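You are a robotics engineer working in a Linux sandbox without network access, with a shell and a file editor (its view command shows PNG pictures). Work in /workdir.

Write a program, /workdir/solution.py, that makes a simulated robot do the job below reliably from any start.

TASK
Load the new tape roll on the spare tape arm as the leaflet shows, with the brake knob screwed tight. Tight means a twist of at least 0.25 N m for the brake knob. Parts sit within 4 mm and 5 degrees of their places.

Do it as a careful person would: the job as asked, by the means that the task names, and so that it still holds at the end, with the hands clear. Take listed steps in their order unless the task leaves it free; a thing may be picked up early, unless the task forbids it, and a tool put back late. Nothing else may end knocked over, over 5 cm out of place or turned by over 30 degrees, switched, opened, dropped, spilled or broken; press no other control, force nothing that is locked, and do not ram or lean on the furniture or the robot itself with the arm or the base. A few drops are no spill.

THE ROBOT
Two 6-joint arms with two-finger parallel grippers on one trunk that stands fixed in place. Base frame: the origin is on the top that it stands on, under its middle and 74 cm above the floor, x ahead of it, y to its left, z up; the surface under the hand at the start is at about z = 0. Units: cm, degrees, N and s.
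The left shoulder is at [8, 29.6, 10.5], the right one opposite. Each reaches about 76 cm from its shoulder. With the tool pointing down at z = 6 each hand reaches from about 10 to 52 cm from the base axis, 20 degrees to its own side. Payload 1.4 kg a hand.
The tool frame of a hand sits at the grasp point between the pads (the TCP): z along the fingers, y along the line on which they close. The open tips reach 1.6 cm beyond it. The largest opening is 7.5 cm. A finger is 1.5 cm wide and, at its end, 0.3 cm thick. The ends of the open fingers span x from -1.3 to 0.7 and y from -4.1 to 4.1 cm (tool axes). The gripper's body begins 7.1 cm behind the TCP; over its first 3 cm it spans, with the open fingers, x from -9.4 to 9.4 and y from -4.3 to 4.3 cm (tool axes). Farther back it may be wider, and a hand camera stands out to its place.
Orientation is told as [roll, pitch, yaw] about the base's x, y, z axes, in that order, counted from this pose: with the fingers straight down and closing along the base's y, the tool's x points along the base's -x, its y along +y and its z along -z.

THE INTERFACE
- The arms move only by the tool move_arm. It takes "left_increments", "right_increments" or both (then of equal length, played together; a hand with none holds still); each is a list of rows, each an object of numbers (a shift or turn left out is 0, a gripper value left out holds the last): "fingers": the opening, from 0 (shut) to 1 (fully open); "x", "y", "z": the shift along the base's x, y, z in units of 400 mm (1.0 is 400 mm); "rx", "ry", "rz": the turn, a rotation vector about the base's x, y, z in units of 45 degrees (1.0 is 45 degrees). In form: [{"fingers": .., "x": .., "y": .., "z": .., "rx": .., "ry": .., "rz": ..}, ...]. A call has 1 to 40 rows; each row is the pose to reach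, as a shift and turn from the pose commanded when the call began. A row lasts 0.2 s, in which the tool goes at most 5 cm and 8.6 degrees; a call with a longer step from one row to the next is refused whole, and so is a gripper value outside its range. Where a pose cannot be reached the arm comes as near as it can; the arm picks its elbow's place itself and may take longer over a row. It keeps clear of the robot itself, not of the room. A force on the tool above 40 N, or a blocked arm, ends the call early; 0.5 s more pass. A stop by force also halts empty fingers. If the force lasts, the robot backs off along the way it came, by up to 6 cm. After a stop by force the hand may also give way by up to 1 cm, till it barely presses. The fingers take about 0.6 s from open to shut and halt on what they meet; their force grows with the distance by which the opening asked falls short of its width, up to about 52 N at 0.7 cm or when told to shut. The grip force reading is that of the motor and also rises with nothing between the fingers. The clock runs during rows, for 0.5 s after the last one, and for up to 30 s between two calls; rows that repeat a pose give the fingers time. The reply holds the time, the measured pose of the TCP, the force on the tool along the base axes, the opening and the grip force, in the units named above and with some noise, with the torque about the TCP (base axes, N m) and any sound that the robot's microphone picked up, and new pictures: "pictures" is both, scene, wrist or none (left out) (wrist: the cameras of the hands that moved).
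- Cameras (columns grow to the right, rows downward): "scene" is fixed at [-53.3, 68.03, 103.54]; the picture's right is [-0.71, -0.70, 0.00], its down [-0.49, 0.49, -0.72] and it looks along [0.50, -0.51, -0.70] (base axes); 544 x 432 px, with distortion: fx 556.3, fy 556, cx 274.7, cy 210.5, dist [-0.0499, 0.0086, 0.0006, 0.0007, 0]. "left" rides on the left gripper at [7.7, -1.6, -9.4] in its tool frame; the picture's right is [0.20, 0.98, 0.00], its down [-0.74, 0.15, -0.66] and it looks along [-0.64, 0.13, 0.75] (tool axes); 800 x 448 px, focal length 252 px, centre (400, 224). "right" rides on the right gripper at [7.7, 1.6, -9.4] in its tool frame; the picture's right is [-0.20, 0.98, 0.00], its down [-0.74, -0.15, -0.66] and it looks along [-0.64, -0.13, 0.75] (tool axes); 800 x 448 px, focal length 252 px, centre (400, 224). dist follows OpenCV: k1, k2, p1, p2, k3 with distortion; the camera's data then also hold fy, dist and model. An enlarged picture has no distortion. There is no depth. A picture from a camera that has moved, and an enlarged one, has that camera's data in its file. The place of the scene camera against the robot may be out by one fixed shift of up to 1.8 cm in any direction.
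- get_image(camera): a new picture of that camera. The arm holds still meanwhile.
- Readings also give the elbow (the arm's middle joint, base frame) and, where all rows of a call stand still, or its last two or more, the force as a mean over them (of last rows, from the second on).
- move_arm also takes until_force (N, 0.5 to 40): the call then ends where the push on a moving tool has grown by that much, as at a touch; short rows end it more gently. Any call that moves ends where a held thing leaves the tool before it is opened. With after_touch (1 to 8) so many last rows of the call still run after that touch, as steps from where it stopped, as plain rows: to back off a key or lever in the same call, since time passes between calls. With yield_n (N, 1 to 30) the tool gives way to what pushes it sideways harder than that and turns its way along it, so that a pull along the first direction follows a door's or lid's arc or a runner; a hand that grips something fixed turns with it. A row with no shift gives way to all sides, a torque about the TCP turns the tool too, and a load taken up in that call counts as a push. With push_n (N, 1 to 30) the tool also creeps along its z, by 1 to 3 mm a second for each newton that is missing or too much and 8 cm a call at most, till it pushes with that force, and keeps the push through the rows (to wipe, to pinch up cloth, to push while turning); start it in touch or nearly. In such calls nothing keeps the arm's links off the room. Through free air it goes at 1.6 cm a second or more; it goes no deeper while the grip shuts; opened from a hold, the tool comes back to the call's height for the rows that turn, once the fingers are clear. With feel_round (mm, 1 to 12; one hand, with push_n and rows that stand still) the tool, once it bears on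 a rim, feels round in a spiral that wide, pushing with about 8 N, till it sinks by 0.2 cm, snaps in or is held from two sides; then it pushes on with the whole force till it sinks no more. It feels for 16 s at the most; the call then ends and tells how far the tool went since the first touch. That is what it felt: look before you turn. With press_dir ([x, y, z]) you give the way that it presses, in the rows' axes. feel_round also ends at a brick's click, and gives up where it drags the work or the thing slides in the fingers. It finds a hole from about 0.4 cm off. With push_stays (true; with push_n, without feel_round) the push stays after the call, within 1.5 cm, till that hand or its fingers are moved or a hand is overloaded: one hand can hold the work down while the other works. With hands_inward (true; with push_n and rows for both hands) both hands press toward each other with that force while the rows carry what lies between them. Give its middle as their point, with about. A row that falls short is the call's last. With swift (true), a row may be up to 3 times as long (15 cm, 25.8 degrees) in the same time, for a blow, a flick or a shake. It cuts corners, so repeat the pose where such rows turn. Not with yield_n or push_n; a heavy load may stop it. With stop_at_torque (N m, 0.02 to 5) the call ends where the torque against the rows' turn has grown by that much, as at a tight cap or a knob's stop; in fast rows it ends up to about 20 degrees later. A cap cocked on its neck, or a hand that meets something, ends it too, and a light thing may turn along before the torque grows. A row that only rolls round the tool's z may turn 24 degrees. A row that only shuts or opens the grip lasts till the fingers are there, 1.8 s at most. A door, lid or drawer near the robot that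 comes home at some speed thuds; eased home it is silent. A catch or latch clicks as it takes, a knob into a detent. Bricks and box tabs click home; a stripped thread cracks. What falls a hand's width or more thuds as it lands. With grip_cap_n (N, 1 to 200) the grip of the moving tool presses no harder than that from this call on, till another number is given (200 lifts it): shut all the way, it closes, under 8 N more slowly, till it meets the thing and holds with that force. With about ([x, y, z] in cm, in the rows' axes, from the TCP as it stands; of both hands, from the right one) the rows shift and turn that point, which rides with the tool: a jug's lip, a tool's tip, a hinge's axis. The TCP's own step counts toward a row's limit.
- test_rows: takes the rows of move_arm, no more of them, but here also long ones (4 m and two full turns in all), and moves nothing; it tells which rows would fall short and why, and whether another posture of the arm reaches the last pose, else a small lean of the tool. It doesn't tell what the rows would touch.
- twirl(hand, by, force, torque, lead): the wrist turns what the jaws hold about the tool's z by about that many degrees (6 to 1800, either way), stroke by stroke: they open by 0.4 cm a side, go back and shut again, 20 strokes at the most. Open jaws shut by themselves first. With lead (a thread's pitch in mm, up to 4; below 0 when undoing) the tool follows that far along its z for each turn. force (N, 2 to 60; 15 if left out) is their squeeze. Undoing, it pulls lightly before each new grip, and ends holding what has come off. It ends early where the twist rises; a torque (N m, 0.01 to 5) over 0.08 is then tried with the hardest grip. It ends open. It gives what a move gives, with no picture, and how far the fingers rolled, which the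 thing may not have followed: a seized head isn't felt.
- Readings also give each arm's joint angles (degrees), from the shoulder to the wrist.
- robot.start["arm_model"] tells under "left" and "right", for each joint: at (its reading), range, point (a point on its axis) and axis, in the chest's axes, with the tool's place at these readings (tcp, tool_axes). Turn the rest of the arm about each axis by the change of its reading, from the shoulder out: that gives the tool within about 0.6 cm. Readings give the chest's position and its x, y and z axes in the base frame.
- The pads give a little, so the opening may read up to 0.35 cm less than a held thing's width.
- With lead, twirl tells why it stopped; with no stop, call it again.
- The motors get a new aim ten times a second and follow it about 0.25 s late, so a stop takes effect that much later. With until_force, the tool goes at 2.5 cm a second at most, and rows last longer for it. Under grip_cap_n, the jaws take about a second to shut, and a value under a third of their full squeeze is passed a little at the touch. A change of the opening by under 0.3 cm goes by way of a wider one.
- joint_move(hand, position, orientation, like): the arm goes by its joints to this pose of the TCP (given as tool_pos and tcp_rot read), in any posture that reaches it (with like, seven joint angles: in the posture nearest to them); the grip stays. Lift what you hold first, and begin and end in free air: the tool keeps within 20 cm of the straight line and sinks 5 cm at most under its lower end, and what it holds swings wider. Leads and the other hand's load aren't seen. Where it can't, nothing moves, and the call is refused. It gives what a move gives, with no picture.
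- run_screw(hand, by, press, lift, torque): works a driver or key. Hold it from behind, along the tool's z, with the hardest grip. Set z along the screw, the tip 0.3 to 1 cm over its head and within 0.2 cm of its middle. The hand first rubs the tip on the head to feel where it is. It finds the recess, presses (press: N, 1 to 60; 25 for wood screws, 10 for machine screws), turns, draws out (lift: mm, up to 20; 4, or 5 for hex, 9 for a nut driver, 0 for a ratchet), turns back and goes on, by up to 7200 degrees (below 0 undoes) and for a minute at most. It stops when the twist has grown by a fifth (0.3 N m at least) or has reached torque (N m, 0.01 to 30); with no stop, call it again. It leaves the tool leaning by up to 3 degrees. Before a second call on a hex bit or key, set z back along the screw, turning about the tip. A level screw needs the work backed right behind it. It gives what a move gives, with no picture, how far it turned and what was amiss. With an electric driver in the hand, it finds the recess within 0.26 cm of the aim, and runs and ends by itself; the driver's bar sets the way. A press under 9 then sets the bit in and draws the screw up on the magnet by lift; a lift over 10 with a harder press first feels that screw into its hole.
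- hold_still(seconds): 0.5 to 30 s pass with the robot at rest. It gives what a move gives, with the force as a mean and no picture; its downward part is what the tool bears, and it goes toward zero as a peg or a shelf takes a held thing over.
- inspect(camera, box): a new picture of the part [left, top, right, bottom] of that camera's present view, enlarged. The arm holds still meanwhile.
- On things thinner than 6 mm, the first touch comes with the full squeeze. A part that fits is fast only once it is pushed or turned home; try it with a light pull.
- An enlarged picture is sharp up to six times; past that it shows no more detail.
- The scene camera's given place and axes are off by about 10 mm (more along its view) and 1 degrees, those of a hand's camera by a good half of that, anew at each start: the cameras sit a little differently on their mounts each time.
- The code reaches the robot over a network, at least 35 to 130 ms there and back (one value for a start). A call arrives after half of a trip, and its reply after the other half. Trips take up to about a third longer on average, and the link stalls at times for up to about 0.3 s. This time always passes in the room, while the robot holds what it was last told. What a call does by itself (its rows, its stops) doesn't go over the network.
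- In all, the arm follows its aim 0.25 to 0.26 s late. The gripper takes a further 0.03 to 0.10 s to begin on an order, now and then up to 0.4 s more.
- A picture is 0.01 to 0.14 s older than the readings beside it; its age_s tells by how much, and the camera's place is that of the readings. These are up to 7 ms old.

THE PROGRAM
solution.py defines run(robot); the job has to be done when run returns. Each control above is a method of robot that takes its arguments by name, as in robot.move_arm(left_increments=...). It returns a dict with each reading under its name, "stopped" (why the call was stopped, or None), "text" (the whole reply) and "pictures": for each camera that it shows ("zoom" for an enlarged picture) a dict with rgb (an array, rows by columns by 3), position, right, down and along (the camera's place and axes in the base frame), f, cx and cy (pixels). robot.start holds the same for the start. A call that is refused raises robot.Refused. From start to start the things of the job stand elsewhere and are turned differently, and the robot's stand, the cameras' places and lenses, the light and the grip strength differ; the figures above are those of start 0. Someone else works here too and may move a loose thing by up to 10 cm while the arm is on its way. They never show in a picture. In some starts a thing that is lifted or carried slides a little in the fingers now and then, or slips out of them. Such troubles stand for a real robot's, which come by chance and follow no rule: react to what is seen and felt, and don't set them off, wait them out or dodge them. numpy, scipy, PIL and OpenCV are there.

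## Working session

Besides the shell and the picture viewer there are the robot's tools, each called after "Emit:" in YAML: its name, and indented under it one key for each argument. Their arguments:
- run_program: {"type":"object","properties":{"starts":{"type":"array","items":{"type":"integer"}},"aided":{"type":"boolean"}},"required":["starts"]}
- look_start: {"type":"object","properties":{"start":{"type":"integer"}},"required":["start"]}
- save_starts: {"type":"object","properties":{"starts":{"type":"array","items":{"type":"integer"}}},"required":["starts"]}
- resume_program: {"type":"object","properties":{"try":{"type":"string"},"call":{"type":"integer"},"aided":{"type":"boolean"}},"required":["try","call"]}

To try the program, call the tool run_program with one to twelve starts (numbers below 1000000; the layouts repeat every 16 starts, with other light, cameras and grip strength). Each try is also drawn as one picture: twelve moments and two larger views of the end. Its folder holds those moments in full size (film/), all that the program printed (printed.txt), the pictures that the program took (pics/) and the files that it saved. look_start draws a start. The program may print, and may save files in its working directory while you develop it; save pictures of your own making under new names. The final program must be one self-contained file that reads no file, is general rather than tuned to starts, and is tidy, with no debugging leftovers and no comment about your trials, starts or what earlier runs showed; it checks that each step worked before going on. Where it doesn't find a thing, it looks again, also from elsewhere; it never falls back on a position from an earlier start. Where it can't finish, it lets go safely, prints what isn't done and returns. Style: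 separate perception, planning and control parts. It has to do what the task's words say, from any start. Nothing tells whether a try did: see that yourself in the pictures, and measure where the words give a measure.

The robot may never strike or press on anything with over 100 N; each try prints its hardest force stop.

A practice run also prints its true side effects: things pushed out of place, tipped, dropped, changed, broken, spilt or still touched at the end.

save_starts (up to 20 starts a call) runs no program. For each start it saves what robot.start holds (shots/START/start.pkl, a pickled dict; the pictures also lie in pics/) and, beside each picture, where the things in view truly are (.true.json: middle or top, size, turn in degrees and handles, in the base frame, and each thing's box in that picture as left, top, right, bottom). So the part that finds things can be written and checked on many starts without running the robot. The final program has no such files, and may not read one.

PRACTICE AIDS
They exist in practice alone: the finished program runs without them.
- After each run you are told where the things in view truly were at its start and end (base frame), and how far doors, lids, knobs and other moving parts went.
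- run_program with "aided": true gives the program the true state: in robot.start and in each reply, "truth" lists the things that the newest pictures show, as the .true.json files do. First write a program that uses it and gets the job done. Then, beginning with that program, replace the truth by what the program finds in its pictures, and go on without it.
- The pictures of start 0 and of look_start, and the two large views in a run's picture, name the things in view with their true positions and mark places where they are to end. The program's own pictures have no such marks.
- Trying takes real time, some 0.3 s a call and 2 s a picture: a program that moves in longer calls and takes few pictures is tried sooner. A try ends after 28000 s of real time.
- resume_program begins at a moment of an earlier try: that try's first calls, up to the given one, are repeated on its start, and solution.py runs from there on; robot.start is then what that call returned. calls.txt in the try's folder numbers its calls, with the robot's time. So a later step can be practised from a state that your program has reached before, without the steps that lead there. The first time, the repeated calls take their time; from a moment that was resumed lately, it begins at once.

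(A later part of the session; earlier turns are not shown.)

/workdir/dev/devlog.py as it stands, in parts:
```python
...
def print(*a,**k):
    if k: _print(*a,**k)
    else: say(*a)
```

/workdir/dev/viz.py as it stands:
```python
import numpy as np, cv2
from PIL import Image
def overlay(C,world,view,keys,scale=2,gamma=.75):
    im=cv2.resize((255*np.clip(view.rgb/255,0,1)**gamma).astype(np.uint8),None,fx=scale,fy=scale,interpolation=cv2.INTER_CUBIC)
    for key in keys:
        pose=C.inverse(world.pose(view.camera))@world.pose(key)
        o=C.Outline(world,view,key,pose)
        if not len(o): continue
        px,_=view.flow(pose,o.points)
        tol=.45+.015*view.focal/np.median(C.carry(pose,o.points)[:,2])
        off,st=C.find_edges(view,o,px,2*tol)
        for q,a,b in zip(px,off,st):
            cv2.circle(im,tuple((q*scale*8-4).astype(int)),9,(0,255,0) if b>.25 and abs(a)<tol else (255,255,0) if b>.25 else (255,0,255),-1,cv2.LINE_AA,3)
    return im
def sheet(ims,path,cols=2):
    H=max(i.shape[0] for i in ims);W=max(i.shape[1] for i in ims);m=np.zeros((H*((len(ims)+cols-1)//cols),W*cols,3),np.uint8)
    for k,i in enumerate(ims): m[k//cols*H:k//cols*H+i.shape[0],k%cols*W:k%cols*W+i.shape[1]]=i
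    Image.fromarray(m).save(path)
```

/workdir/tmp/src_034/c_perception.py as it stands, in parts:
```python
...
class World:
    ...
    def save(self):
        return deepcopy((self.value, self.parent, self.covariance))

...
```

```bash
cd /workdir && ls runs/035_start204/pics | head -40; cat src/c_perception.py | sed -n 1,420p
```

```text
000_left.json
000_left.png
000_right.json
000_right.png
000_scene.json
000_scene.png
008_left.json
008_left.png
010_left.json
010_left.png
012_left.json
012_left.png
015_left.json
015_left.png
019_right.json
019_right.png
021_right.json
021_right.png
023_right.json
023_right.png
026_right.json
026_right.png
030_left.json
030_left.png
032_left.json
032_left.png
034_left.json
034_left.png
037_left.json
037_left.png
041_right.json
041_right.png
043_right.json
043_right.png
045_right.json
045_right.png
048_right.json
048_right.png
052_left.json
052_left.png
# ======================================================================================
# Perception: one filter holds the arms' calibration and the places of all things
# ======================================================================================

ON_TABLE = np.r_[1, 1, 0.01, 0.1 * DEG, 0.1 * DEG, 3 * DEG]     # doubt about a thing that stands on the table
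ON_SPINDLE = np.r_[0.15, 0.15, 0.4, 2 * DEG, 2 * DEG, 0]        # about one that was let go on the spindle
ANY_WAY = np.r_[1, 1, 1, 6 * DEG, 6 * DEG, 6 * DEG]             # about one that lies anyhow
SLIDE = np.r_[0.25, 0.03, 0.25, 0.3 * DEG, 3 * DEG, 0.3 * DEG]  # how a held part can slide between the pads


class World:
    """An extended Kalman filter over poses.

    Per arm it holds where the arm stands, the offsets of its joints, the play in them and how
    its camera sits.  Per thing it holds a pose relative to what carries it: the table (None),
    a hand or the tape arm.  The table top is the plane z = 0.
    """

    def __init__(self, start):
        self.chain = {hand: Chain(start, hand) for hand in HANDS}
        self.q, self.gap, self.value, self.parent = {}, {}, {}, {}
        keys = [*product(HANDS, ("stand", "offset", "play", "mount")), *THINGS]
        self.slot = {key: slice(6 * k, 6 * k + 6) for k, key in enumerate(keys)}
        self.covariance = np.zeros((6 * len(keys),) * 2)
        self.read(start)
        for hand in HANDS:
            picture = start["pictures"][hand]
            axes = Rotation.from_matrix(np.array([picture[k] for k in ("right", "down", "along")]).T).as_matrix()
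            self.value[hand, "mount"] = inverse(motor_pose(start, hand)) @ frame(picture["position"], axes)
            self.value[hand, "stand"] = np.eye(4)
            self.value[hand, "offset"], self.value[hand, "play"] = np.zeros(6), np.zeros(6)
        self.doubt_calibration(1.0)

    def forget(self, key, spread):
        rows = self.slot[key]
        self.covariance[rows], self.covariance[:, rows] = 0, 0
        self.loosen(key, spread)

    def loosen(self, key, spread, about=np.eye(4)):
        """Add doubt to a pose, along and round the axes of the frame `about` within it."""
        root = adjoint(about) * spread
        self.covariance[self.slot[key], self.slot[key]] += root @ root.T

    def doubt_calibration(self, share):
        for hand in HANDS:
            self.forget((hand, "stand"), share * np.r_[1.5, 1.5, 1.5, 0.7 * DEG, 0.7 * DEG, 0])
            self.forget((hand, "offset"), share * np.radians([1.2, 1, 1, 3, 2, 2]))
            self.forget((hand, "mount"), share * np.r_[[0.45] * 3, [0.7 * DEG] * 3])
            self.forget((hand, "play"), np.full(6, 0.12 * DEG))

    def read(self, reply):
        """Take in the arms' readings; the play in a joint is new once the joint has moved."""
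        for hand, chain in self.chain.items():
            q = chain.solve(motor_pose(reply, hand), np.radians(reply[hand + "_joint angles"])[chain.moving])[0]
            if hand in self.q:
                moved = np.abs(q - self.q[hand]).max()
                kept = np.exp(-moved / (20 * DEG)) * (0.9 if moved > 0.05 * DEG else 1)
                rows = self.slot[hand, "play"]
                self.value[hand, "play"] *= kept
                self.covariance[rows] *= kept
                self.covariance[:, rows] *= kept
                play = 0.25 if self.parent.get("roll") == hand else 0.12
                self.loosen((hand, "play"), np.full(6, play * DEG * np.sqrt(1 - kept ** 2)))
                self.loosen((hand, "offset"), np.full(6, 0.02 * DEG * (1 - kept)))
            self.q[hand], self.gap[hand] = q, reply[hand + "_finger_gap"]

    def put(self, name, parent, pose, spread):
        """Start afresh with a thing at `pose` relative to `parent`."""
        self.parent[name], self.value[name] = parent, pose
        self.forget(name, np.multiply(spread, (1, 1, 1, 1, 1, THINGS[name].period > 0)))

    def turn(self, name, angle):
        """Turn the belief about a thing round its own axis."""
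        rows, back = self.slot[name], adjoint(spin(-angle))
        self.value[name] = self.value[name] @ spin(angle)
        self.covariance[rows] = back @ self.covariance[rows]
        self.covariance[:, rows] = self.covariance[:, rows] @ back.T

    def save(self):
        return deepcopy((self.value, self.parent, self.covariance))

    def restore(self, saved):
        self.value, self.parent, self.covariance = saved

    def lose(self, name):
        self.parent.pop(name, None)

    def on(self, parent):
        return [name for name, carrier in self.parent.items() if carrier == parent and name != "arm"]

    def stands(self, name):
        """Whether a thing stands upright on the table."""
        return self.parent.get(name, name) is None and lean(self.value[name]) < 2 * DEG and self.value[name][2, 3] < 0.3

    def hand_over(self, name, parent, spread):
        self.put(name, parent, inverse(self.pose(parent)) @ self.pose(name), spread)

    def hold_to(self, name, pose, spread):
        """Update with the knowledge that a thing has about `pose`, whatever its turn."""
        miss = inverse(self.value[name]) @ pose @ spin(heading(self.value[name]))
        information = np.diag(np.r_[np.square(spread) ** -1.0, 0])
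        self.absorb(name, self.parent[name], information, information @ twist_of(miss), np.zeros((6, 6)))

    @contextmanager
    def supposing(self, **places):
        """For planning: as if some things had another (parent, pose)."""
        parents, values = dict(self.parent), dict(self.value)
        for name, (parent, pose) in places.items():
            self.parent[name], self.value[name] = parent, pose
        try:
            yield
        finally:
            self.parent, self.value = parents, values

    def joint_error(self, hand):
        return self.value[hand, "offset"] + self.value[hand, "play"]

    def arm(self, hand, q=None):
        """The true tool pose and joint places of an arm whose motors read `q`."""
        tool, joints, _ = self.chain[hand].forward((self.q[hand] if q is None else q) + self.joint_error(hand))
        return self.value[hand, "stand"] @ tool, carry(self.value[hand, "stand"], joints)

    def posture(self, hand, poses, seed):
        """What the motors must read for the tool to be truly at `poses`, and the margin to their limits."""
        chain, error = self.chain[hand], self.joint_error(hand)
        q, margin = chain.solve(inverse(self.value[hand, "stand"]) @ poses, seed + error)
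        inside = np.minimum(q - error - chain.limits[:, 0], chain.limits[:, 1] - q + error).min(-1)
        return q - error, np.where(np.isfinite(margin), inside, margin)

    def balls(self, hand, q=None, gap=None):
        return robot_balls(*self.arm(hand, q), self.gap[hand] if gap is None else gap)

    def pose(self, key):
        """The pose of a hand, of a thing or of a camera (hand, "mount")."""
        if key is None:
            return np.eye(4)
        if key in HANDS:
            return self.arm(key)[0]
        return self.pose(self.parent[key] if key in THINGS else key[0]) @ self.value[key]

    def rates(self, key):
        """How that pose moves, as a twist in the base frame, with each value of the filter."""
        if key in THINGS or isinstance(key, tuple):
            rates = self.rates(self.parent[key] if key in THINGS else key[0])
            rates[:, self.slot[key]] = adjoint(self.pose(key))
            return rates
        rates = np.zeros((6, len(self.covariance)))
        if key is not None:
            _, points, axes = self.chain[key].forward(self.q[key] + self.joint_error(key))
            stand = adjoint(self.value[key, "stand"])
            rates[:, self.slot[key, "stand"]] = stand
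            rates[:, self.slot[key, "offset"]] = rates[:, self.slot[key, "play"]] = \
                stand @ np.c_[np.cross(points, axes), axes].T
        return rates

    def relative_rates(self, key, other):
        """How `key` moves against `other`, as a twist in its own frame."""
        return adjoint(inverse(self.pose(key))) @ (self.rates(key) - self.rates(other))

    def uncertainty(self, key, other):
        rates = self.relative_rates(key, other)
        return rates @ self.covariance @ rates.T

    def absorb(self, key, other, information, pull, noise):
        """Update with a measured twist of `key` against `other`, given in information form."""
        rates = self.relative_rates(key, other)
        cross = self.covariance @ rates.T
        gain = cross @ inverse(np.eye(6) + information @ (rates @ cross + noise))
        self.covariance -= gain @ information @ cross.T
        self.covariance = (self.covariance + self.covariance.T) / 2
        step = gain @ pull
        for name, value in self.value.items():
            change = step[self.slot[name]]
            self.value[name] = value + change if value.ndim == 1 else value @ nudge(change)


def motor_pose(reply, hand):
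    axes = Rotation.from_euler("xyz", reply[hand + "_tcp_rot"], degrees=True).as_matrix() @ np.diag([-1.0, 1, -1])
    return frame(reply[hand + "_tool_pos"], axes)


class View:
    """A picture of a hand's camera, with the arms' postures when it was taken."""

    def __init__(self, hand, picture, reply, tint=1.0):
        self.hand, self.reply, self.camera = hand, reply, (hand, "mount")
        self.focal, self.centre = picture["f"], np.array([picture["cx"], picture["cy"]])
        self.rgb = picture["rgb"].astype(np.float32) * np.float32(tint)
        self.size = np.array(self.rgb.shape[1::-1])
        self.slopes = {}

    def project(self, points):
        return self.centre + self.focal * points[..., :2] / np.maximum(points[..., 2:], 0.1)

    def rays(self, pixels):
        return np.c_[(pixels - self.centre) / self.focal, np.ones(len(pixels))]

    def grid(self, step):
        return np.stack(np.meshgrid(*(np.arange(0, n, step) for n in self.size)), -1)

    def inside(self, pixels, border=3):
        return ((pixels > border) & (pixels < self.size - border)).all(-1)

    def flow(self, pose, points):
        """The pixels of a thing's points, and how they move with a twist of the thing."""
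        seen = carry(pose, points)
        lens = np.zeros((len(points), 2, 3))
        lens[:, 0, 0] = lens[:, 1, 1] = 1
        lens[:, :, 2] = -seen[:, :2] / seen[:, 2:]
        lens = lens @ pose[:3, :3] * (self.focal / seen[:, 2, None, None])
        return self.project(seen), np.concatenate([lens, np.cross(points[:, None], lens)], 2)

    def slope(self, blur):
        """The colour gradient, scaled so that it gives the height of a step."""
        if blur not in self.slopes:
            soft = cv2.GaussianBlur(self.rgb, (0, 0), blur) * (np.hypot(blur, 1) * 2.5 / 8)
            self.slopes[blur] = np.dstack([cv2.Sobel(soft, -1, 1, 0), cv2.Sobel(soft, -1, 0, 1)])
        return self.slopes[blur]


def finger_solids(gap):
    return [(shift(y=side * gap / 2), solid) for side in (1, -1) for solid in FINGERS[side]]


def body_solids(world, key):
    """(pose in the body, solid) for a thing, or for the fingers of a hand."""
    return finger_solids(world.gap[key]) if key in HANDS else [(np.eye(4), solid) for solid in THINGS[key].solids]


def trace(world, view, pixels, moved=None):
    """What the camera should see at each pixel: the solid (None: table), whether that is sure, and its depth.

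    `moved` gives a body and the pose relative to the camera that it is to be tried at.
    """
    camera = inverse(world.pose(view.camera))
    rays = view.rays(pixels)
    depth, seen = np.full(len(rays), np.inf), np.full(len(rays), None)
    for key in (*world.parent, view.hand):
        pose = moved[1] if moved and moved[0] == key else camera @ world.pose(key)
        for place, solid in body_solids(world, key) + [(np.eye(4), PALM)] * (key == view.hand):
            local = inverse(pose @ place)
            reach = solid.hit(local[:3, 3], rays @ local[:3, :3].T)
            seen[reach < depth] = solid
            depth = np.minimum(depth, reach)
    sure = seen != PALM
    own_links = (column[:ARM_BALLS] for column in world.balls(view.hand))
    for centres, radii in (world.balls(other_hand(view.hand)), own_links, (MAST_BALLS[:, :3], MAST_BALLS[:, 3])):
        centres = carry(camera, centres)
        along = unit(rays) @ centres.T
        sure &= ~(((centres ** 2).sum(1) - along ** 2 < (radii + 0.15) ** 2) & (along > 0)
                  & (along - radii < (depth * length(rays))[:, None] + 0.5)).any(1)
    return seen, sure, depth


def other_hand(hand):
    return HANDS[1 - HANDS.index(hand)]


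class Outline:
    """The edges of a body that a view should show, if the body has `pose` against the camera."""

    def __init__(self, world, view, key, pose):
        eye = inverse(pose)[:3, 3]
        size = 4.0 if key in HANDS else min(THINGS[key].radius, 6.0)
        found = []
        for place, solid in body_solids(world, key):
            local = pose @ place
            points, tangents = solid.edges(eye - place[:3, 3], max(size / 14, 2 * length(eye) / view.focal))
            seen = carry(local, points)
            pixels = view.project(seen)
            normals = unit(view.project(carry(local, points + 0.01 * tangents)) - pixels)[:, ::-1] * (1, -1)
            step = normals * (0.004 * view.focal / seen[:, 2:])
            plus, minus = (np.isfinite(solid.hit(eye - place[:3, 3], view.rays(pixels + s) @ local[:3, :3]))
                           for s in (step, -step))
            keep = (plus != minus) & (seen[:, 2] > 3) & view.inside(pixels, 6)
            inward = np.where(plus, 1, -1)[:, None]
            into = inward * unit(np.cross(tangents, points + place[:3, 3] - eye))
            points = points + into * solid.bevel * (np.abs(into[:, 2]) + length(into[:, :2]) - 1)[:, None]
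            found.append([column[keep] for column in
                          (carry(place, points), pixels, inward * normals, np.full(len(keep), solid))])
        points, pixels, normals, owners = (np.concatenate(column) for column in zip(*found))
        solids, sure, _ = trace(world, view, np.vstack([pixels + 1.5 * normals, pixels - 1.5 * normals]), (key, pose))
        inner, outer = np.array([getattr(solid, "colour", None) or TABLE for solid in solids], float).reshape(2, -1, 3)
        contrast, shading = inner - outer, unit(inner + outer)
        keep = (solids[:len(points)] == owners) & sure.reshape(2, -1).all(0) & (length(contrast) > 55)
        if key in THINGS:
            keep &= points[:, 2] > THINGS[key].shadow
        self.points, self.normals, self.owners = points[keep], normals[keep], owners[keep]
        # Where the hue tells the two sides apart, a mere change of brightness counts for little.
        weights = (contrast - 0.85 * shading * (contrast * shading).sum(1, keepdims=True))[keep]
        self.weights = weights / (weights * contrast[keep]).sum(1, keepdims=True)

    def __len__(self):
        return len(self.points)


def search_outline(view, outline, pose, prior):
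    """The twist, within the prior, that lays the outline best on the picture's edges."""
    some = np.linspace(0, len(outline) - 1, min(len(outline), 110)).astype(int)
    pixels, flow = view.flow(pose, outline.points[some])
    normals, weights = outline.normals[some], outline.weights[some]
    across, along = ((n[:, :, None] * weights[:, None, :]).reshape(-1, 6).astype(np.float32)
                     for n in (normals, normals[:, ::-1] * (1, -1)))
    root = np.linalg.cholesky(prior + 1e-10 * np.eye(6))
    _, effect, mix = np.linalg.svd((flow @ root).reshape(-1, 6) / np.sqrt(len(some)), full_matrices=False)
    basis = root @ mix.T
    flow = (flow @ basis).reshape(-1, 6)
    random = np.random.default_rng(0)
    tries = random.normal(size=(int(np.clip(60 * effect[0], 200, 2000)), 6)) * 1.4
    tries[0] = 0
    for blur in [b for b in (9, 6, 6, 4, 4) if b < effect[0] / 2.5] + [2.5, 2.5, 1.5, 1.5]:
        at = pixels + (tries @ flow.T).reshape(len(tries), -1, 2)
        whole = np.clip(at, 0, view.size - 1).astype(int)
        slope = view.slope(blur)[whole[..., 1], whole[..., 0]]
        match = np.einsum("tpc,pc->tp", slope, across) - np.abs(np.einsum("tpc,pc->tp", slope, along))
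        score = (np.clip(match, -0.1, 0.6) * view.inside(at, 0)).mean(1) * 120 - (tries ** 2).sum(1) / 2
        best = tries[np.argsort(-score)[:12]]
        spread = np.minimum(0.6, 0.8 * blur / np.maximum(effect, 1e-6))
        tries = np.vstack([best, np.repeat(best, 25, 0) + random.normal(size=(300, 6)) * spread])
    return basis @ best[0]


def find_edges(view, outline, pixels, reach):
    """For each point of the outline: how far along its normal the edge is, and how strong.

    Sheen and shadow change colours, so any sharp edge counts; one of the expected colours counts more.
    """
    steps = np.arange(-reach - 0.5, reach + 0.75, 0.5)
    at = pixels[:, None] + outline.normals[:, None] * steps[:, None] - 0.5
    slope = cv2.remap(view.slope(0.8), *at.astype(np.float32).transpose(2, 0, 1), cv2.INTER_LINEAR)
    across, along = (np.einsum("psac,pa->psc", slope.reshape(*at.shape, 3), direction)
                     for direction in (outline.normals, outline.normals[:, ::-1] * (1, -1)))
    expected = np.einsum("psc,pc->ps", across, outline.weights)
    plain = 0.5 * np.tanh(np.maximum(length(across) - 2 * length(along), 0) / 20)
    profile = np.maximum(expected, plain * (expected > -0.2))
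    before, here, after = profile[:, :-2], profile[:, 1:-1], profile[:, 2:]
    peaks = np.clip(here, 0, 0.9) * ((here >= before) & (here > after))
    best = (peaks * np.exp(-0.5 * (steps[1:-1] / reach) ** 2)).argmax(1)
    before, here, after, strength = (x[np.arange(len(best)), best] for x in (before, here, after, peaks))
    vertex = np.clip(0.25 * (before - after) / (before - 2 * here + after - 1e-9), -0.25, 0.25)
    return steps[best + 1] + vertex, strength


@dataclass
class Match:
    twist: np.ndarray
    information: np.ndarray
    pull: np.ndarray
    count: int          # edge points that should show
    quality: float      # the share of them that do


def match_outline(world, view, key, pose, prior):
    """Fit a body to a view, starting from `pose` against the camera; None if too little of it shows."""
    outline = Outline(world, view, key, pose)
    if len(outline) < 20:
        return None
    twist = search_outline(view, outline, pose, prior)
    for reaches in ((4, 3), (2.5, 2, 2)):
        outline = Outline(world, view, key, pose @ nudge(twist))
        if len(outline) < 20:
            return None
        tolerance = 0.45 + 0.015 * view.focal / np.median(carry(pose, outline.points)[:, 2])
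        for reach in reaches:
            pixels, flow = view.flow(pose @ nudge(twist), outline.points)
            rates = np.einsum("pa,pak->pk", outline.normals, flow)
            offsets, strength = find_edges(view, outline, pixels, reach * tolerance)
            offsets += rates @ twist
            for _ in range(3):
                miss = (offsets - rates @ twist) / tolerance
                weight = (strength > 0.25) / (1 + miss ** 2) / tolerance ** 2 * min(1, 80 / len(outline))
                information = rates.T @ (rates * weight[:, None])
                pull = rates.T @ (weight * offsets)
                twist = prior @ np.linalg.solve(np.eye(6) + information @ prior, pull)
    return Match(twist, information, pull, len(outline), np.mean((strength > 0.25) * np.exp(-miss ** 2 / 4)))


def model_noise(pose):
    """How far a fitted pose is off for reasons that more edge points cannot cure."""
    sight = inverse(pose)[:3, 3]
    noise = np.diag(np.r_[[0.015] * 3, [0.15 * DEG] * 3] ** 2)
    noise[:3, :3] += 0.004 ** 2 * np.outer(sight, sight)
    return noise


def track(world, view, key, any_turn=False):
    """Refine a body from a view.  Gives the quality of the fit; 0: it is not there; None: the view cannot tell."""
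    pose = inverse(world.pose(view.camera)) @ world.pose(key)
    noise = model_noise(pose)
    turns = [0.0]
    if any_turn and THINGS[key].period:
        turns = wrap(np.arange(0, THINGS[key].period - 1e-6, 12 * DEG), THINGS[key].period)
        world.loosen(key, (0, 0, 0, 0, 0, 6 * DEG))
    prior = world.uncertainty(key, view.camera) + noise
    matches = []
    for turn in turns:
        back = adjoint(spin(-turn))
        match = match_outline(world, view, key, pose @ spin(turn), back @ prior @ back.T)
        if match:
            matches.append((match.quality, turn, match))
    if not matches:
        return None
    quality, turn, match = max(matches, key=lambda m: m[0])
    if quality < (THINGS[key].least_match if key in THINGS else 0.6):
        return 0.0
    if turn:
        world.turn(key, turn)
    world.absorb(key, view.camera, match.information, match.pull, model_noise(pose @ spin(turn)))
    return quality


def hue_maps(rgb):
    """For each hue of the job's things, how much each pixel has it (0 to 1)."""
    def above(x, low, high):
        return np.clip((x - low) / (high - low), 0, 1)

    red, green, blue = np.moveaxis(np.log(cv2.GaussianBlur(rgb, (0, 0), 0.7) + 10), 2, 0)
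    redness, yellowness = red - green, green - blue
    return {"red": above(redness, 0.7, 1.0),
            "orange": above(yellowness, 0.6, 0.9) * above(redness, 0.1, 0.25),
```

View /workdir/runs/035_start204/film.png

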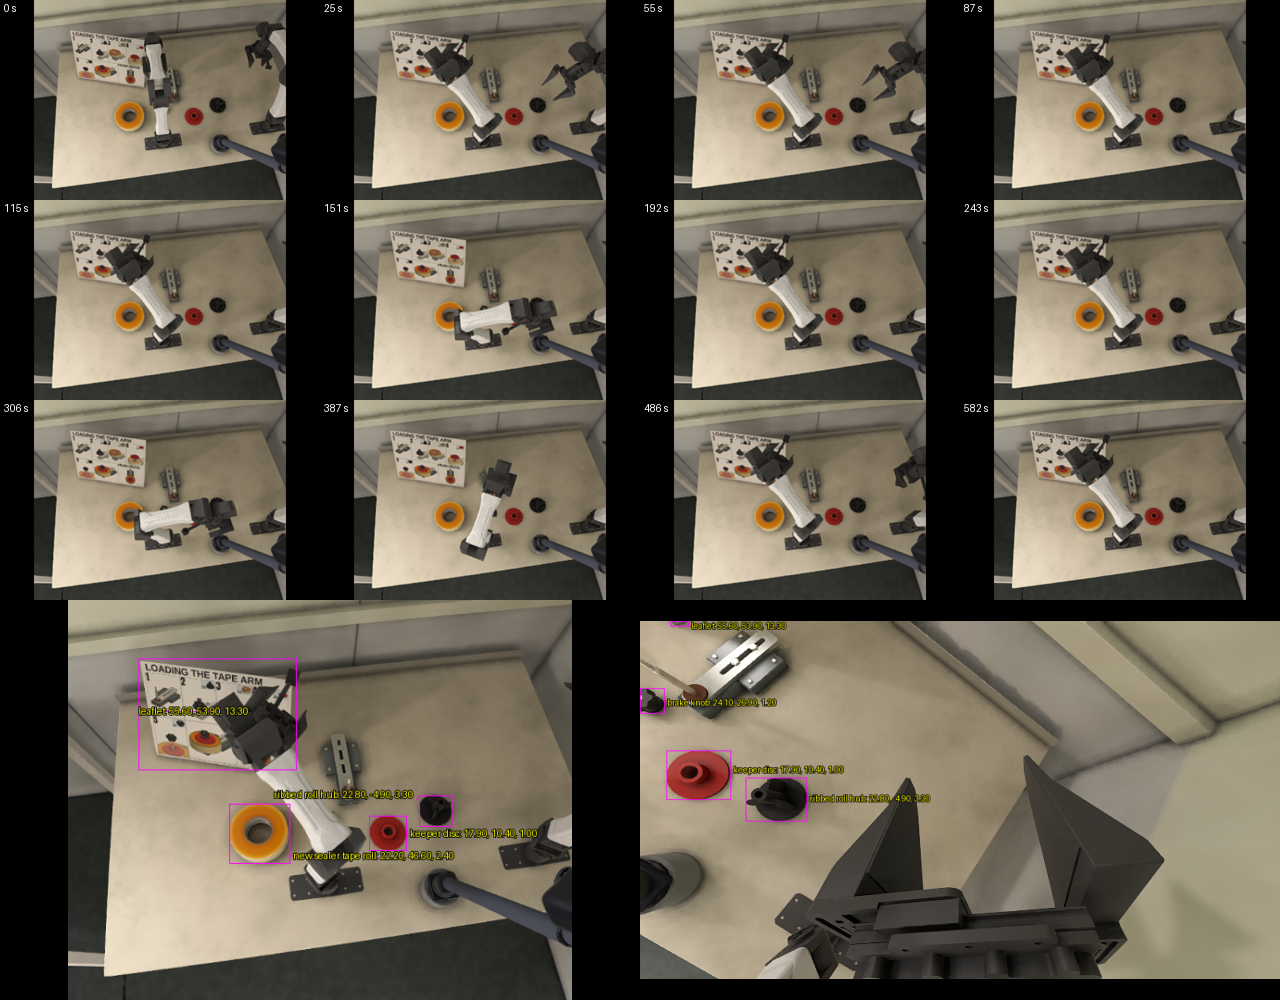

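```bash
cd /workdir && sed -n 420,672p src/c_perception.py; python - <<'EOF'
from PIL import Image
ims=[Image.open(f'/workdir/runs/035_start204/pics/{n}.png') for n in ('008_left','010_left','012_left','015_left')]
o=Image.new('RGB',(1600,896))
for i,m in enumerate(ims): o.paste(m,(i%2*800,i//2*448))
o.save('/workdir/tmp/m204.png')
EOF
```

```text
            "orange": above(yellowness, 0.6, 0.9) * above(redness, 0.1, 0.25),
            "brown": (above(redness, 0.25, 0.4) * above(redness, 1.1, 0.85) * above(yellowness, 0.85, 0.6)
                      * above(yellowness, 0.05, 0.2)),
            "black": above(green, 4.3, 4.0) * above(redness, 0.45, 0.25),
            "dark": above(green, 4.6, 4.25) * above(redness, 0.45, 0.25),
            "brass": above(red - blue, 0.45, 0.7)}


def free_pixels(world, view):
    """The part of a picture that the robot itself does not cover."""
    grid = view.grid(6)
    solids, sure, _ = trace(world, view, grid.reshape(-1, 2) + 3.0)
    free = sure & np.array([getattr(solid, "colour", None) != FINGER_GREY for solid in solids])
    free = cv2.erode(free.reshape(grid.shape[:2]).astype(np.uint8), np.ones((3, 3)))
    return cv2.resize(free, tuple(view.size.tolist()), interpolation=cv2.INTER_NEAREST).astype(np.float32)


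CELL, WORK_AREA = 0.25, np.array([(-8.0, -82.0), (68.0, 82.0)])


def from_above(world, view, image, height):
    """An image laid on the level plane at `height`, as a map of the work area (x along columns)."""
    plane = inverse(world.pose(view.camera)) @ np.array(
        [[CELL, 0, WORK_AREA[0, 0]], [0, CELL, WORK_AREA[0, 1]], [0, 0, height], [0, 0, 1]])
    lens = np.array([[view.focal, 0, view.centre[0] - 0.5], [0, view.focal, view.centre[1] - 0.5], [0, 0, 1]])
    columns, rows = np.diff(WORK_AREA, axis=0)[0].astype(int) * round(1 / CELL)
    laid = cv2.warpPerspective(image, lens @ plane[:3], (columns, rows), flags=cv2.INTER_LINEAR | cv2.WARP_INVERSE_MAP)
    depth = plane[2, 0] * np.arange(columns) + plane[2, 1] * np.arange(rows)[:, None] + plane[2, 2]
    return laid * (depth > 3).astype(np.float32).reshape(depth.shape + (1,) * (laid.ndim - 2))


def table_tint(world, view):
    """The gains that give the table its usual colour in this view; None if too little of it shows."""
    front = np.s_[int(30 / CELL):int(134 / CELL), int(18 / CELL):int(50 / CELL)]
    free = from_above(world, view, free_pixels(world, view), 0)[front] > 0.99
    if free.sum() * CELL ** 2 < 400:
        return None
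    return TABLE / np.median(from_above(world, view, view.rgb, 0)[front][free], axis=0)


def ring_mean(image, valid, radii):
    """For each cell of a map, the mean of the valid cells in a ring round it, and the share that is valid."""
    n = int(radii[1] / CELL)
    r = np.hypot(*np.ogrid[-n:n + 1, -n:n + 1]) * CELL
    kernel = ((r >= radii[0]) & (r <= radii[1])).astype(np.float32)
    total, weight = (cv2.filter2D(layer, -1, kernel / kernel.sum(), borderType=cv2.BORDER_CONSTANT)
                     for layer in (image * valid, valid))
    return total / np.maximum(weight, 1e-3), weight


def peaks_of(score, least):
    """(score, place, cell) for the peaks of a map, highest first."""
    cells = zip(*np.nonzero((score == maximum_filter(score, int(6 / CELL))) & (score > least)))
    return sorted(((score[cell], WORK_AREA[0] + CELL * np.flip(cell), cell) for cell in cells), key=lambda p: -p[0])


def sightings(world, view, names):
    """Where a view shows what may be the named things, standing on the table: (score, name, pixel)."""
    hues, free = hue_maps(view.rgb), free_pixels(world, view)
    camera = world.pose(view.camera)
    found = []
    for name in names:
        hue, height, body, halo = THINGS[name].patch
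        valid = from_above(world, view, free, height)

        def share(hue, radii):
            mean, weight = ring_mean(from_above(world, view, hues[hue], height), valid, radii)
            return np.where(weight > 0.6, mean, np.nan)

        score = share(hue, body) - share(hue, halo)
        if name == "knob":
            score *= np.clip(share("brass", (0.3, 0.8)) * 3, 0, 1)
        for peak, (x, y), _ in peaks_of(np.nan_to_num(score), 0.4):
            if length((x, y) - camera[:2, 3]) < 2.5 * (camera[2, 3] - height):
                found.append((peak, name, view.project(carry(inverse(camera), [(x, y, height)]))[0]))
    return found


def pin(world, view, name, pixel):
    """Update with the pixel at which a thing's patch was sighted, if it fits what is known."""
    pose = inverse(world.pose(view.camera)) @ world.pose(name)
    patch = np.array([(0, 0, THINGS[name].patch[1])])
    (expected,), (flow,) = view.flow(pose, patch)
    blur = 0.6 * view.focal / length(pose[:3, 3])
    miss = pixel - expected
    spread = flow @ world.uncertainty(name, view.camera) @ flow.T + blur ** 2 * np.eye(2)
    if pose[2, 3] > 3 and miss @ np.linalg.solve(spread, miss) < 16:
        world.absorb(name, view.camera, flow.T @ flow / blur ** 2, flow.T @ miss / blur ** 2, np.zeros((6, 6)))


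def within_another(world, name):
    """Whether a thing's place is taken by another part on the table."""
    return any(length((world.pose(other) - world.pose(name))[:2, 3]) < THINGS[other].radius
               for other in world.on(None) if other != name)


def locate(world, views, names):
    """Find things on the table afresh.  A sighting counts once the outline fits there.  Gives those not found."""
    seen = []
    for view in views:
        world.read(view.reply)
        seen += [(*sighting, view) for sighting in sightings(world, view, names)]
    seen.sort(key=lambda sighting: -sighting[0])
    for name in names:
        world.lose(name)
        own = [(pixel, view) for _, what, pixel, view in seen if what == name]
        for pixel, view in own[:6]:
            world.read(view.reply)
            before = world.save()
            camera = world.pose(view.camera)
            ray = camera[:3, :3] @ view.rays(pixel[None])[0]
            x, y, _ = camera[:3, 3] + ray * (THINGS[name].patch[1] - camera[2, 3]) / ray[2]
            world.put(name, None, shift(x, y), (10, 10, 0.01, 0.1 * DEG, 0.1 * DEG, 0))
            pin(world, view, name, pixel)
            if not within_another(world, name) and track(world, view, name, any_turn=True):
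                break
            world.restore(before)
        for pixel, view in own * (name in world.parent):
            world.read(view.reply)
            pin(world, view, name, pixel)
    world.read(views[-1].reply)
    return [name for name in names if name not in world.parent]


def calibrate(world, views):
    """Fit the arms to views of the whole table, starting from what the sightings gave."""
    for share in (0.5, 0.25):
        world.doubt_calibration(share)
        for name in world.parent:
            world.forget(name, (2 * share, 2 * share, 0.01, 0.1 * DEG, 0.1 * DEG, 3 * DEG * (THINGS[name].period > 0)))
        for view in views:
            world.read(view.reply)
            for key in (view.hand, *world.parent):
                track(world, view, key)
            view.slopes.clear()


# Parts that have fallen may lie anywhere and any way up.  Their hue gives a place, then a rough pose.

HUE_OF = {BLACK: "dark", RED: "red", ORANGE: "orange", BRASS: "brass"}
LOOK_ALIKE = {"dark": (BLACK, SLATE, FINGER_GREY), "red": (RED,), "orange": (ORANGE,), "brass": ()}


def hue_votes(world, view, name, pixels):
    """For each solid of a part, votes of some pixels (-1 to 1) on whether it shows there.

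    Where the robot is in the way or a known thing has that hue, the vote is 0.  Also gives the depth of what is known.
    """
    hues = hue_maps(view.rgb)
    known, sure, depth = trace(world, view, pixels + 0.5)
    votes = {}
    for colour in {solid.colour for solid in THINGS[name].solids} & set(HUE_OF):
        explained = np.array([getattr(solid, "colour", None) in LOOK_ALIKE[HUE_OF[colour]] for solid in known])
        votes[colour] = (2 * hues[HUE_OF[colour]][pixels[:, 1], pixels[:, 0]] - 1) * (sure & ~explained)
    return np.array([votes.get(solid.colour, 0.0 * sure) for solid in THINGS[name].solids]), depth


def likely_places(world, views, name):
    """Points at which wide views agree on a blob of a part's hue and size, the likeliest first."""
    thing, levels = THINGS[name], np.arange(1.5, 13, 2.5)
    main = next(k for k, solid in enumerate(thing.solids) if solid.colour in HUE_OF)
    maps = 0
    for view in views:
        world.read(view.reply)
        grid = view.grid(2)
        votes = hue_votes(world, view, name, grid.reshape(-1, 2))[0][main].reshape(grid.shape[:2])
        votes = cv2.resize(votes.astype(np.float32), tuple(view.size.tolist()))
        layers = np.dstack([np.maximum(votes, 0), np.abs(votes)])
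        maps = maps + np.array([from_above(world, view, layers, height) for height in levels])
    scores = []
    for ayes, cast in maps.transpose(0, 3, 1, 2):
        (body, witnesses), (halo, _) = (ring_mean(ayes / np.maximum(cast, 1e-3), cast, thing.size * np.array(radii))
                                        for radii in ((0, 0.75), (1.2, 1.6)))
        scores.append((body - halo) * np.clip(witnesses - 1, 0, 1))
    heights = levels[np.argmax(scores, axis=0)]
    return [np.r_[place, heights[cell]] for _, place, cell in peaks_of(np.max(scores, axis=0), 0.2)]


def likely_poses(world, views, name, place):
    """The poses near a place that explain the hues in close views best: one for each way up."""
    thing, random = THINGS[name], np.random.default_rng(0)
    samples = []
    for view in views:
        world.read(view.reply)
        camera, pixels = world.pose(view.camera), view.grid(4).reshape(-1, 2)
        rays = view.rays(pixels + 0.5) @ camera[:3, :3].T
        near = np.flatnonzero(length(np.cross(place - camera[:3, 3], unit(rays))) < thing.size + 2)
        near = random.permutation(near)[:4000 // len(views)]
        if len(near):
            votes, depth = hue_votes(world, view, name, pixels[near])
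            samples.append((np.tile(camera[:3, 3], (len(near), 1)), rays[near], votes.T, depth))
    eyes, rays, votes, depth = (np.concatenate(column) for column in zip(*samples))
    foot = shift(z=-thing.height / 2)

    def misfit(middle):
        local = inverse(middle @ foot)
        origins, directions = carry(local, eyes), rays @ local[:3, :3].T
        reach = np.array([solid.hit(origins, directions) for solid in thing.solids])
        return -votes[np.arange(len(votes)), reach.argmin(0)][reach.min(0) < depth + 0.5].sum()

    def improve(middle, step):
        simplex = np.vstack([np.zeros(6), step * np.diag([1, 1, 1, 0.3, 0.3, 0.3])])
        best = minimize(lambda twist: misfit(middle @ nudge(twist)), np.zeros(6), method="Nelder-Mead",
                        options=dict(initial_simplex=simplex, maxfev=160))
        return middle @ nudge(best.x)

    anyhow = [frame(place, axes) for axes in Rotation.random(150, random_state=0).as_matrix()]
    upright = [shift(*place[:2], thing.height / 2) @ spin(turn) for turn in np.radians(range(0, 120, 20))]
    starts = sorted(anyhow, key=misfit)[:6] + [min(upright, key=misfit)]
    best = improve(min((improve(start, 1.0) for start in starts), key=misfit), 0.5)
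    flips = [improve(best @ frame((0, 0, z), turned((np.pi, 0, 0))), 0.5) for z in (0, 0.4 - thing.height)]
    return [middle @ foot for middle in (best, min(flips, key=misfit))]


def support_gap(world, name):
    """How far a loose part floats above what lies under it, or is sunk into the table."""
    points = carry(world.pose(name), THINGS[name].skeleton)
    gaps = [solid.distance(carry(inverse(world.pose(other)), points)).min()
            for other in world.parent if other != name for solid in THINGS[other].solids]
    return abs(min([points[:, 2].min(), *gaps]))


def locate_fallen(world, views, name, place):
    """Find a part near a place, any way up.  It counts as found if its outline fits most of the close views."""
    fits = []
    for pose in likely_poses(world, views, name, place):
        before = world.save()
        for doubt in (0.6, 0.3):
            world.put(name, None, pose, doubt * ANY_WAY)
            qualities = []
            for view in views:
                world.read(view.reply)
                qualities.append(track(world, view, name))
                view.slopes.clear()
            pose = world.pose(name)
        qualities = [quality for quality in qualities if quality is not None]
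        if np.count_nonzero(qualities) >= max(2, len(qualities) / 2):
            fits.append((np.mean(qualities) - 0.3 * max(support_gap(world, name) - 0.3, 0), pose))
        world.restore(before)
    if fits:
        come_to_rest(world, name, max(fits, key=lambda fit: fit[0])[1])


def come_to_rest(world, name, pose):
    """Enter a part at a pose: on the spindle, standing on the table, or lying anyhow."""
    if name == "roll" and lean(pose) > 90 * DEG:        # its two sides are alike
        pose = pose @ frame((0, 0, THINGS[name].height), turned((np.pi, 0, 0)))
    world.put(name, None, pose, 0.3 * ANY_WAY)
    if length((pose - world.pose("arm"))[:2, 3]) < 1.2 and lean(pose) < 12 * DEG:
        world.hand_over(name, "arm", 0.2 * ANY_WAY)
    elif lean(pose) < 4 * DEG and pose[2, 3] < 0.6:
        world.put(name, None, shift(*pose[:2, 3]) @ spin(heading(pose)), 0.4 * ON_TABLE)
```

View /workdir/tmp/m204.png

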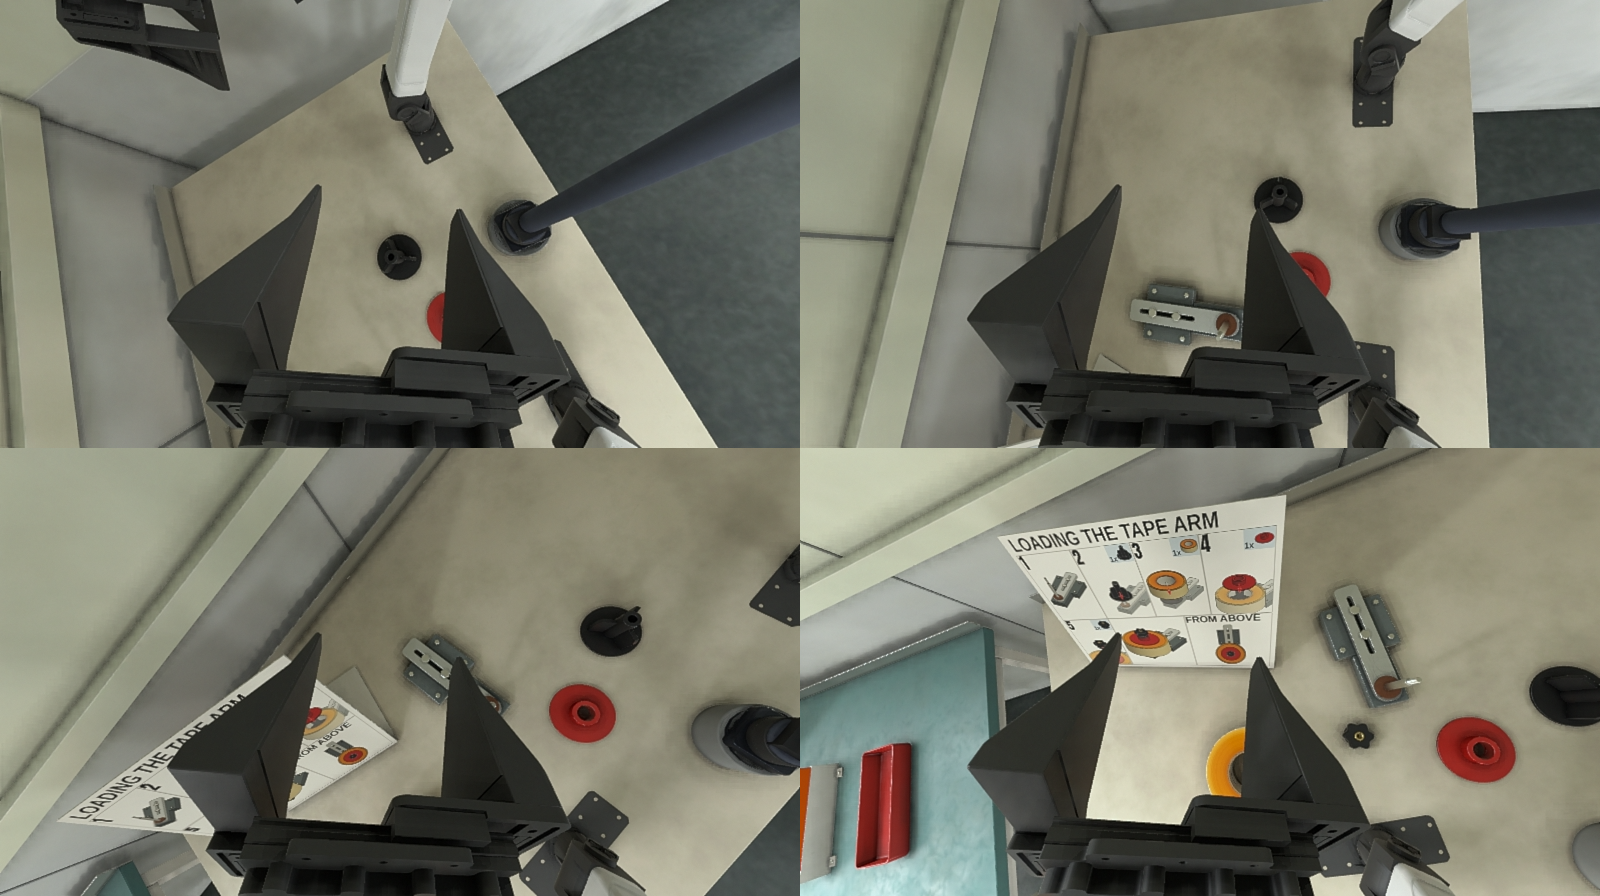

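```bash
cd /workdir && ls runs/035_start204/pics/*.png | sed -n 8,45p | xargs -n1 basename | tr '\n' ' '; python - <<'EOF'
from PIL import Image
import glob
fs=sorted(glob.glob('/workdir/runs/035_start204/pics/*.png'))
sel=[fs[7],fs[8]]+fs[19:29]
print([f.split('/')[-1] for f in sel])
o=Image.new('RGB',(1599,299*4))
for i,f in enumerate(sel): o.paste(Image.open(f).resize((533,299)),(i%3*533,i//3*299))
o.save('/workdir/tmp/m204.png')
EOF
cat dev/replay.py; cat dev/t_det.py | head -50; ls runs/034_start139 runs/033_start124
```

```text
019_right.png 021_right.png 023_right.png 026_right.png 030_left.png 032_left.png 034_left.png 037_left.png 041_right.png 043_right.png 045_right.png 048_right.png 052_left.png 054_left.png 056_left.png 059_left.png 061_left.png 063_left.png 068_right.png 070_right.png 072_right.png 075_right.png 077_right.png 079_right.png 089_left.png 091_left.png 093_left.png 096_left.png 099_right.png 102_right.png 104_right.png 106_right.png 110_left.png 112_left.png 114_left.png 116_left.png 119_left.png 121_left.png ['019_right.png', '021_right.png', '052_left.png', '054_left.png', '056_left.png', '059_left.png', '061_left.png', '063_left.png', '068_right.png', '070_right.png', '072_right.png', '075_right.png']
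import pickle,cv2,numpy as np,sys
sys.path.insert(0,'/workdir/dev')
import core as C
from viz import *
def stream(path):
    with open(path,'rb') as f:
        while True:
            try: yield pickle.load(f)
            except EOFError: return
def dec(r):
    return dict(r,pictures={c:dict(p,rgb=np.ascontiguousarray(cv2.imdecode(p['rgb'],-1)[...,::-1 if p.get('bgr') else 1])) for c,p in r.get('pictures',{}).items()})
class Run:
    def __init__(s,d):
        s.log=list(stream(f'/workdir/runs/{d}/log.pkl'));s.views=list(stream(f'/workdir/runs/{d}/views.pkl'));s.start=dec(s.log[0][2])
    def at(s,n):
        v=[v for v in s.views if v['n']==n][-1]
        w=C.World(s.start);w.value,w.parent,w.q,w.gap=v['value'],v['parent'],v['q'],v['gap']
        r=dec(s.log[n][2]);p=list(r['pictures'].values())[0]
        return w,C.View(v['hand'],p,None,v['tint'])
    def truth(s,n):
        T={}
        for _,_,r in s.log[:n+1]:
            for t in r.get('truth') or []: T[t['name'].split()[-1]]=t
        return T
if __name__=='__main__':
    R=Run(sys.argv[1]);ims=[]
    for n in map(int,sys.argv[3:]):
        w,v=R.at(n);im=overlay(C,w,v,list(w.parent),1);cv2.putText(im,str(n),(5,20),0,.7,(255,255,255),2);ims.append(im)
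    sheet(ims,sys.argv[2])
import pickle,time,numpy as np,core as C,viz,sys
np.set_printoptions(precision=2,suppress=True,linewidth=170)
for run in ('005_start4','005_start15'):
    L=pickle.load(open(f'../runs/{run}/log.pkl','rb'));st=L[0][2];w=C.World(st)
    print({t['name']:t['centre'] for t in st['truth']})
    for n,k,r in L[1:]:
        for h in C.HANDS:
            if h in r['pictures'] and r[h+'_joint angles'][5]<60:
                t=time.time();w.read(r);v=C.View(h,r['pictures'][h],r);tint=C.table_tint(w,v)
                v=C.View(h,r['pictures'][h],r,1 if tint is None else tint)
                m=C.match_outline(w,v,h,C.inverse(w.value[h,'mount']),w.uncertainty(h,v.camera));C.track(w,v,h)
                S=C.sightings(w,v,C.THINGS)
                print(h,r[h+'_joint angles'],tint,round(m.quality,2),round(time.time()-t,1))
                print('    ',{n:[(round(float(a),2),*map(float,b)) for a,b in s] for n,s in S.items() if s})
    del L
runs/033_start124:
calls.txt
detail.txt
fallen.pkl
film
film.png
log.pkl
pics
printed.txt
solution.py
states.pkl
views.pkl

runs/034_start139:
calls.txt
detail.txt
fallen.pkl
film
film.png
log.pkl
pics
printed.txt
solution.py
states.pkl
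views.pkl
```

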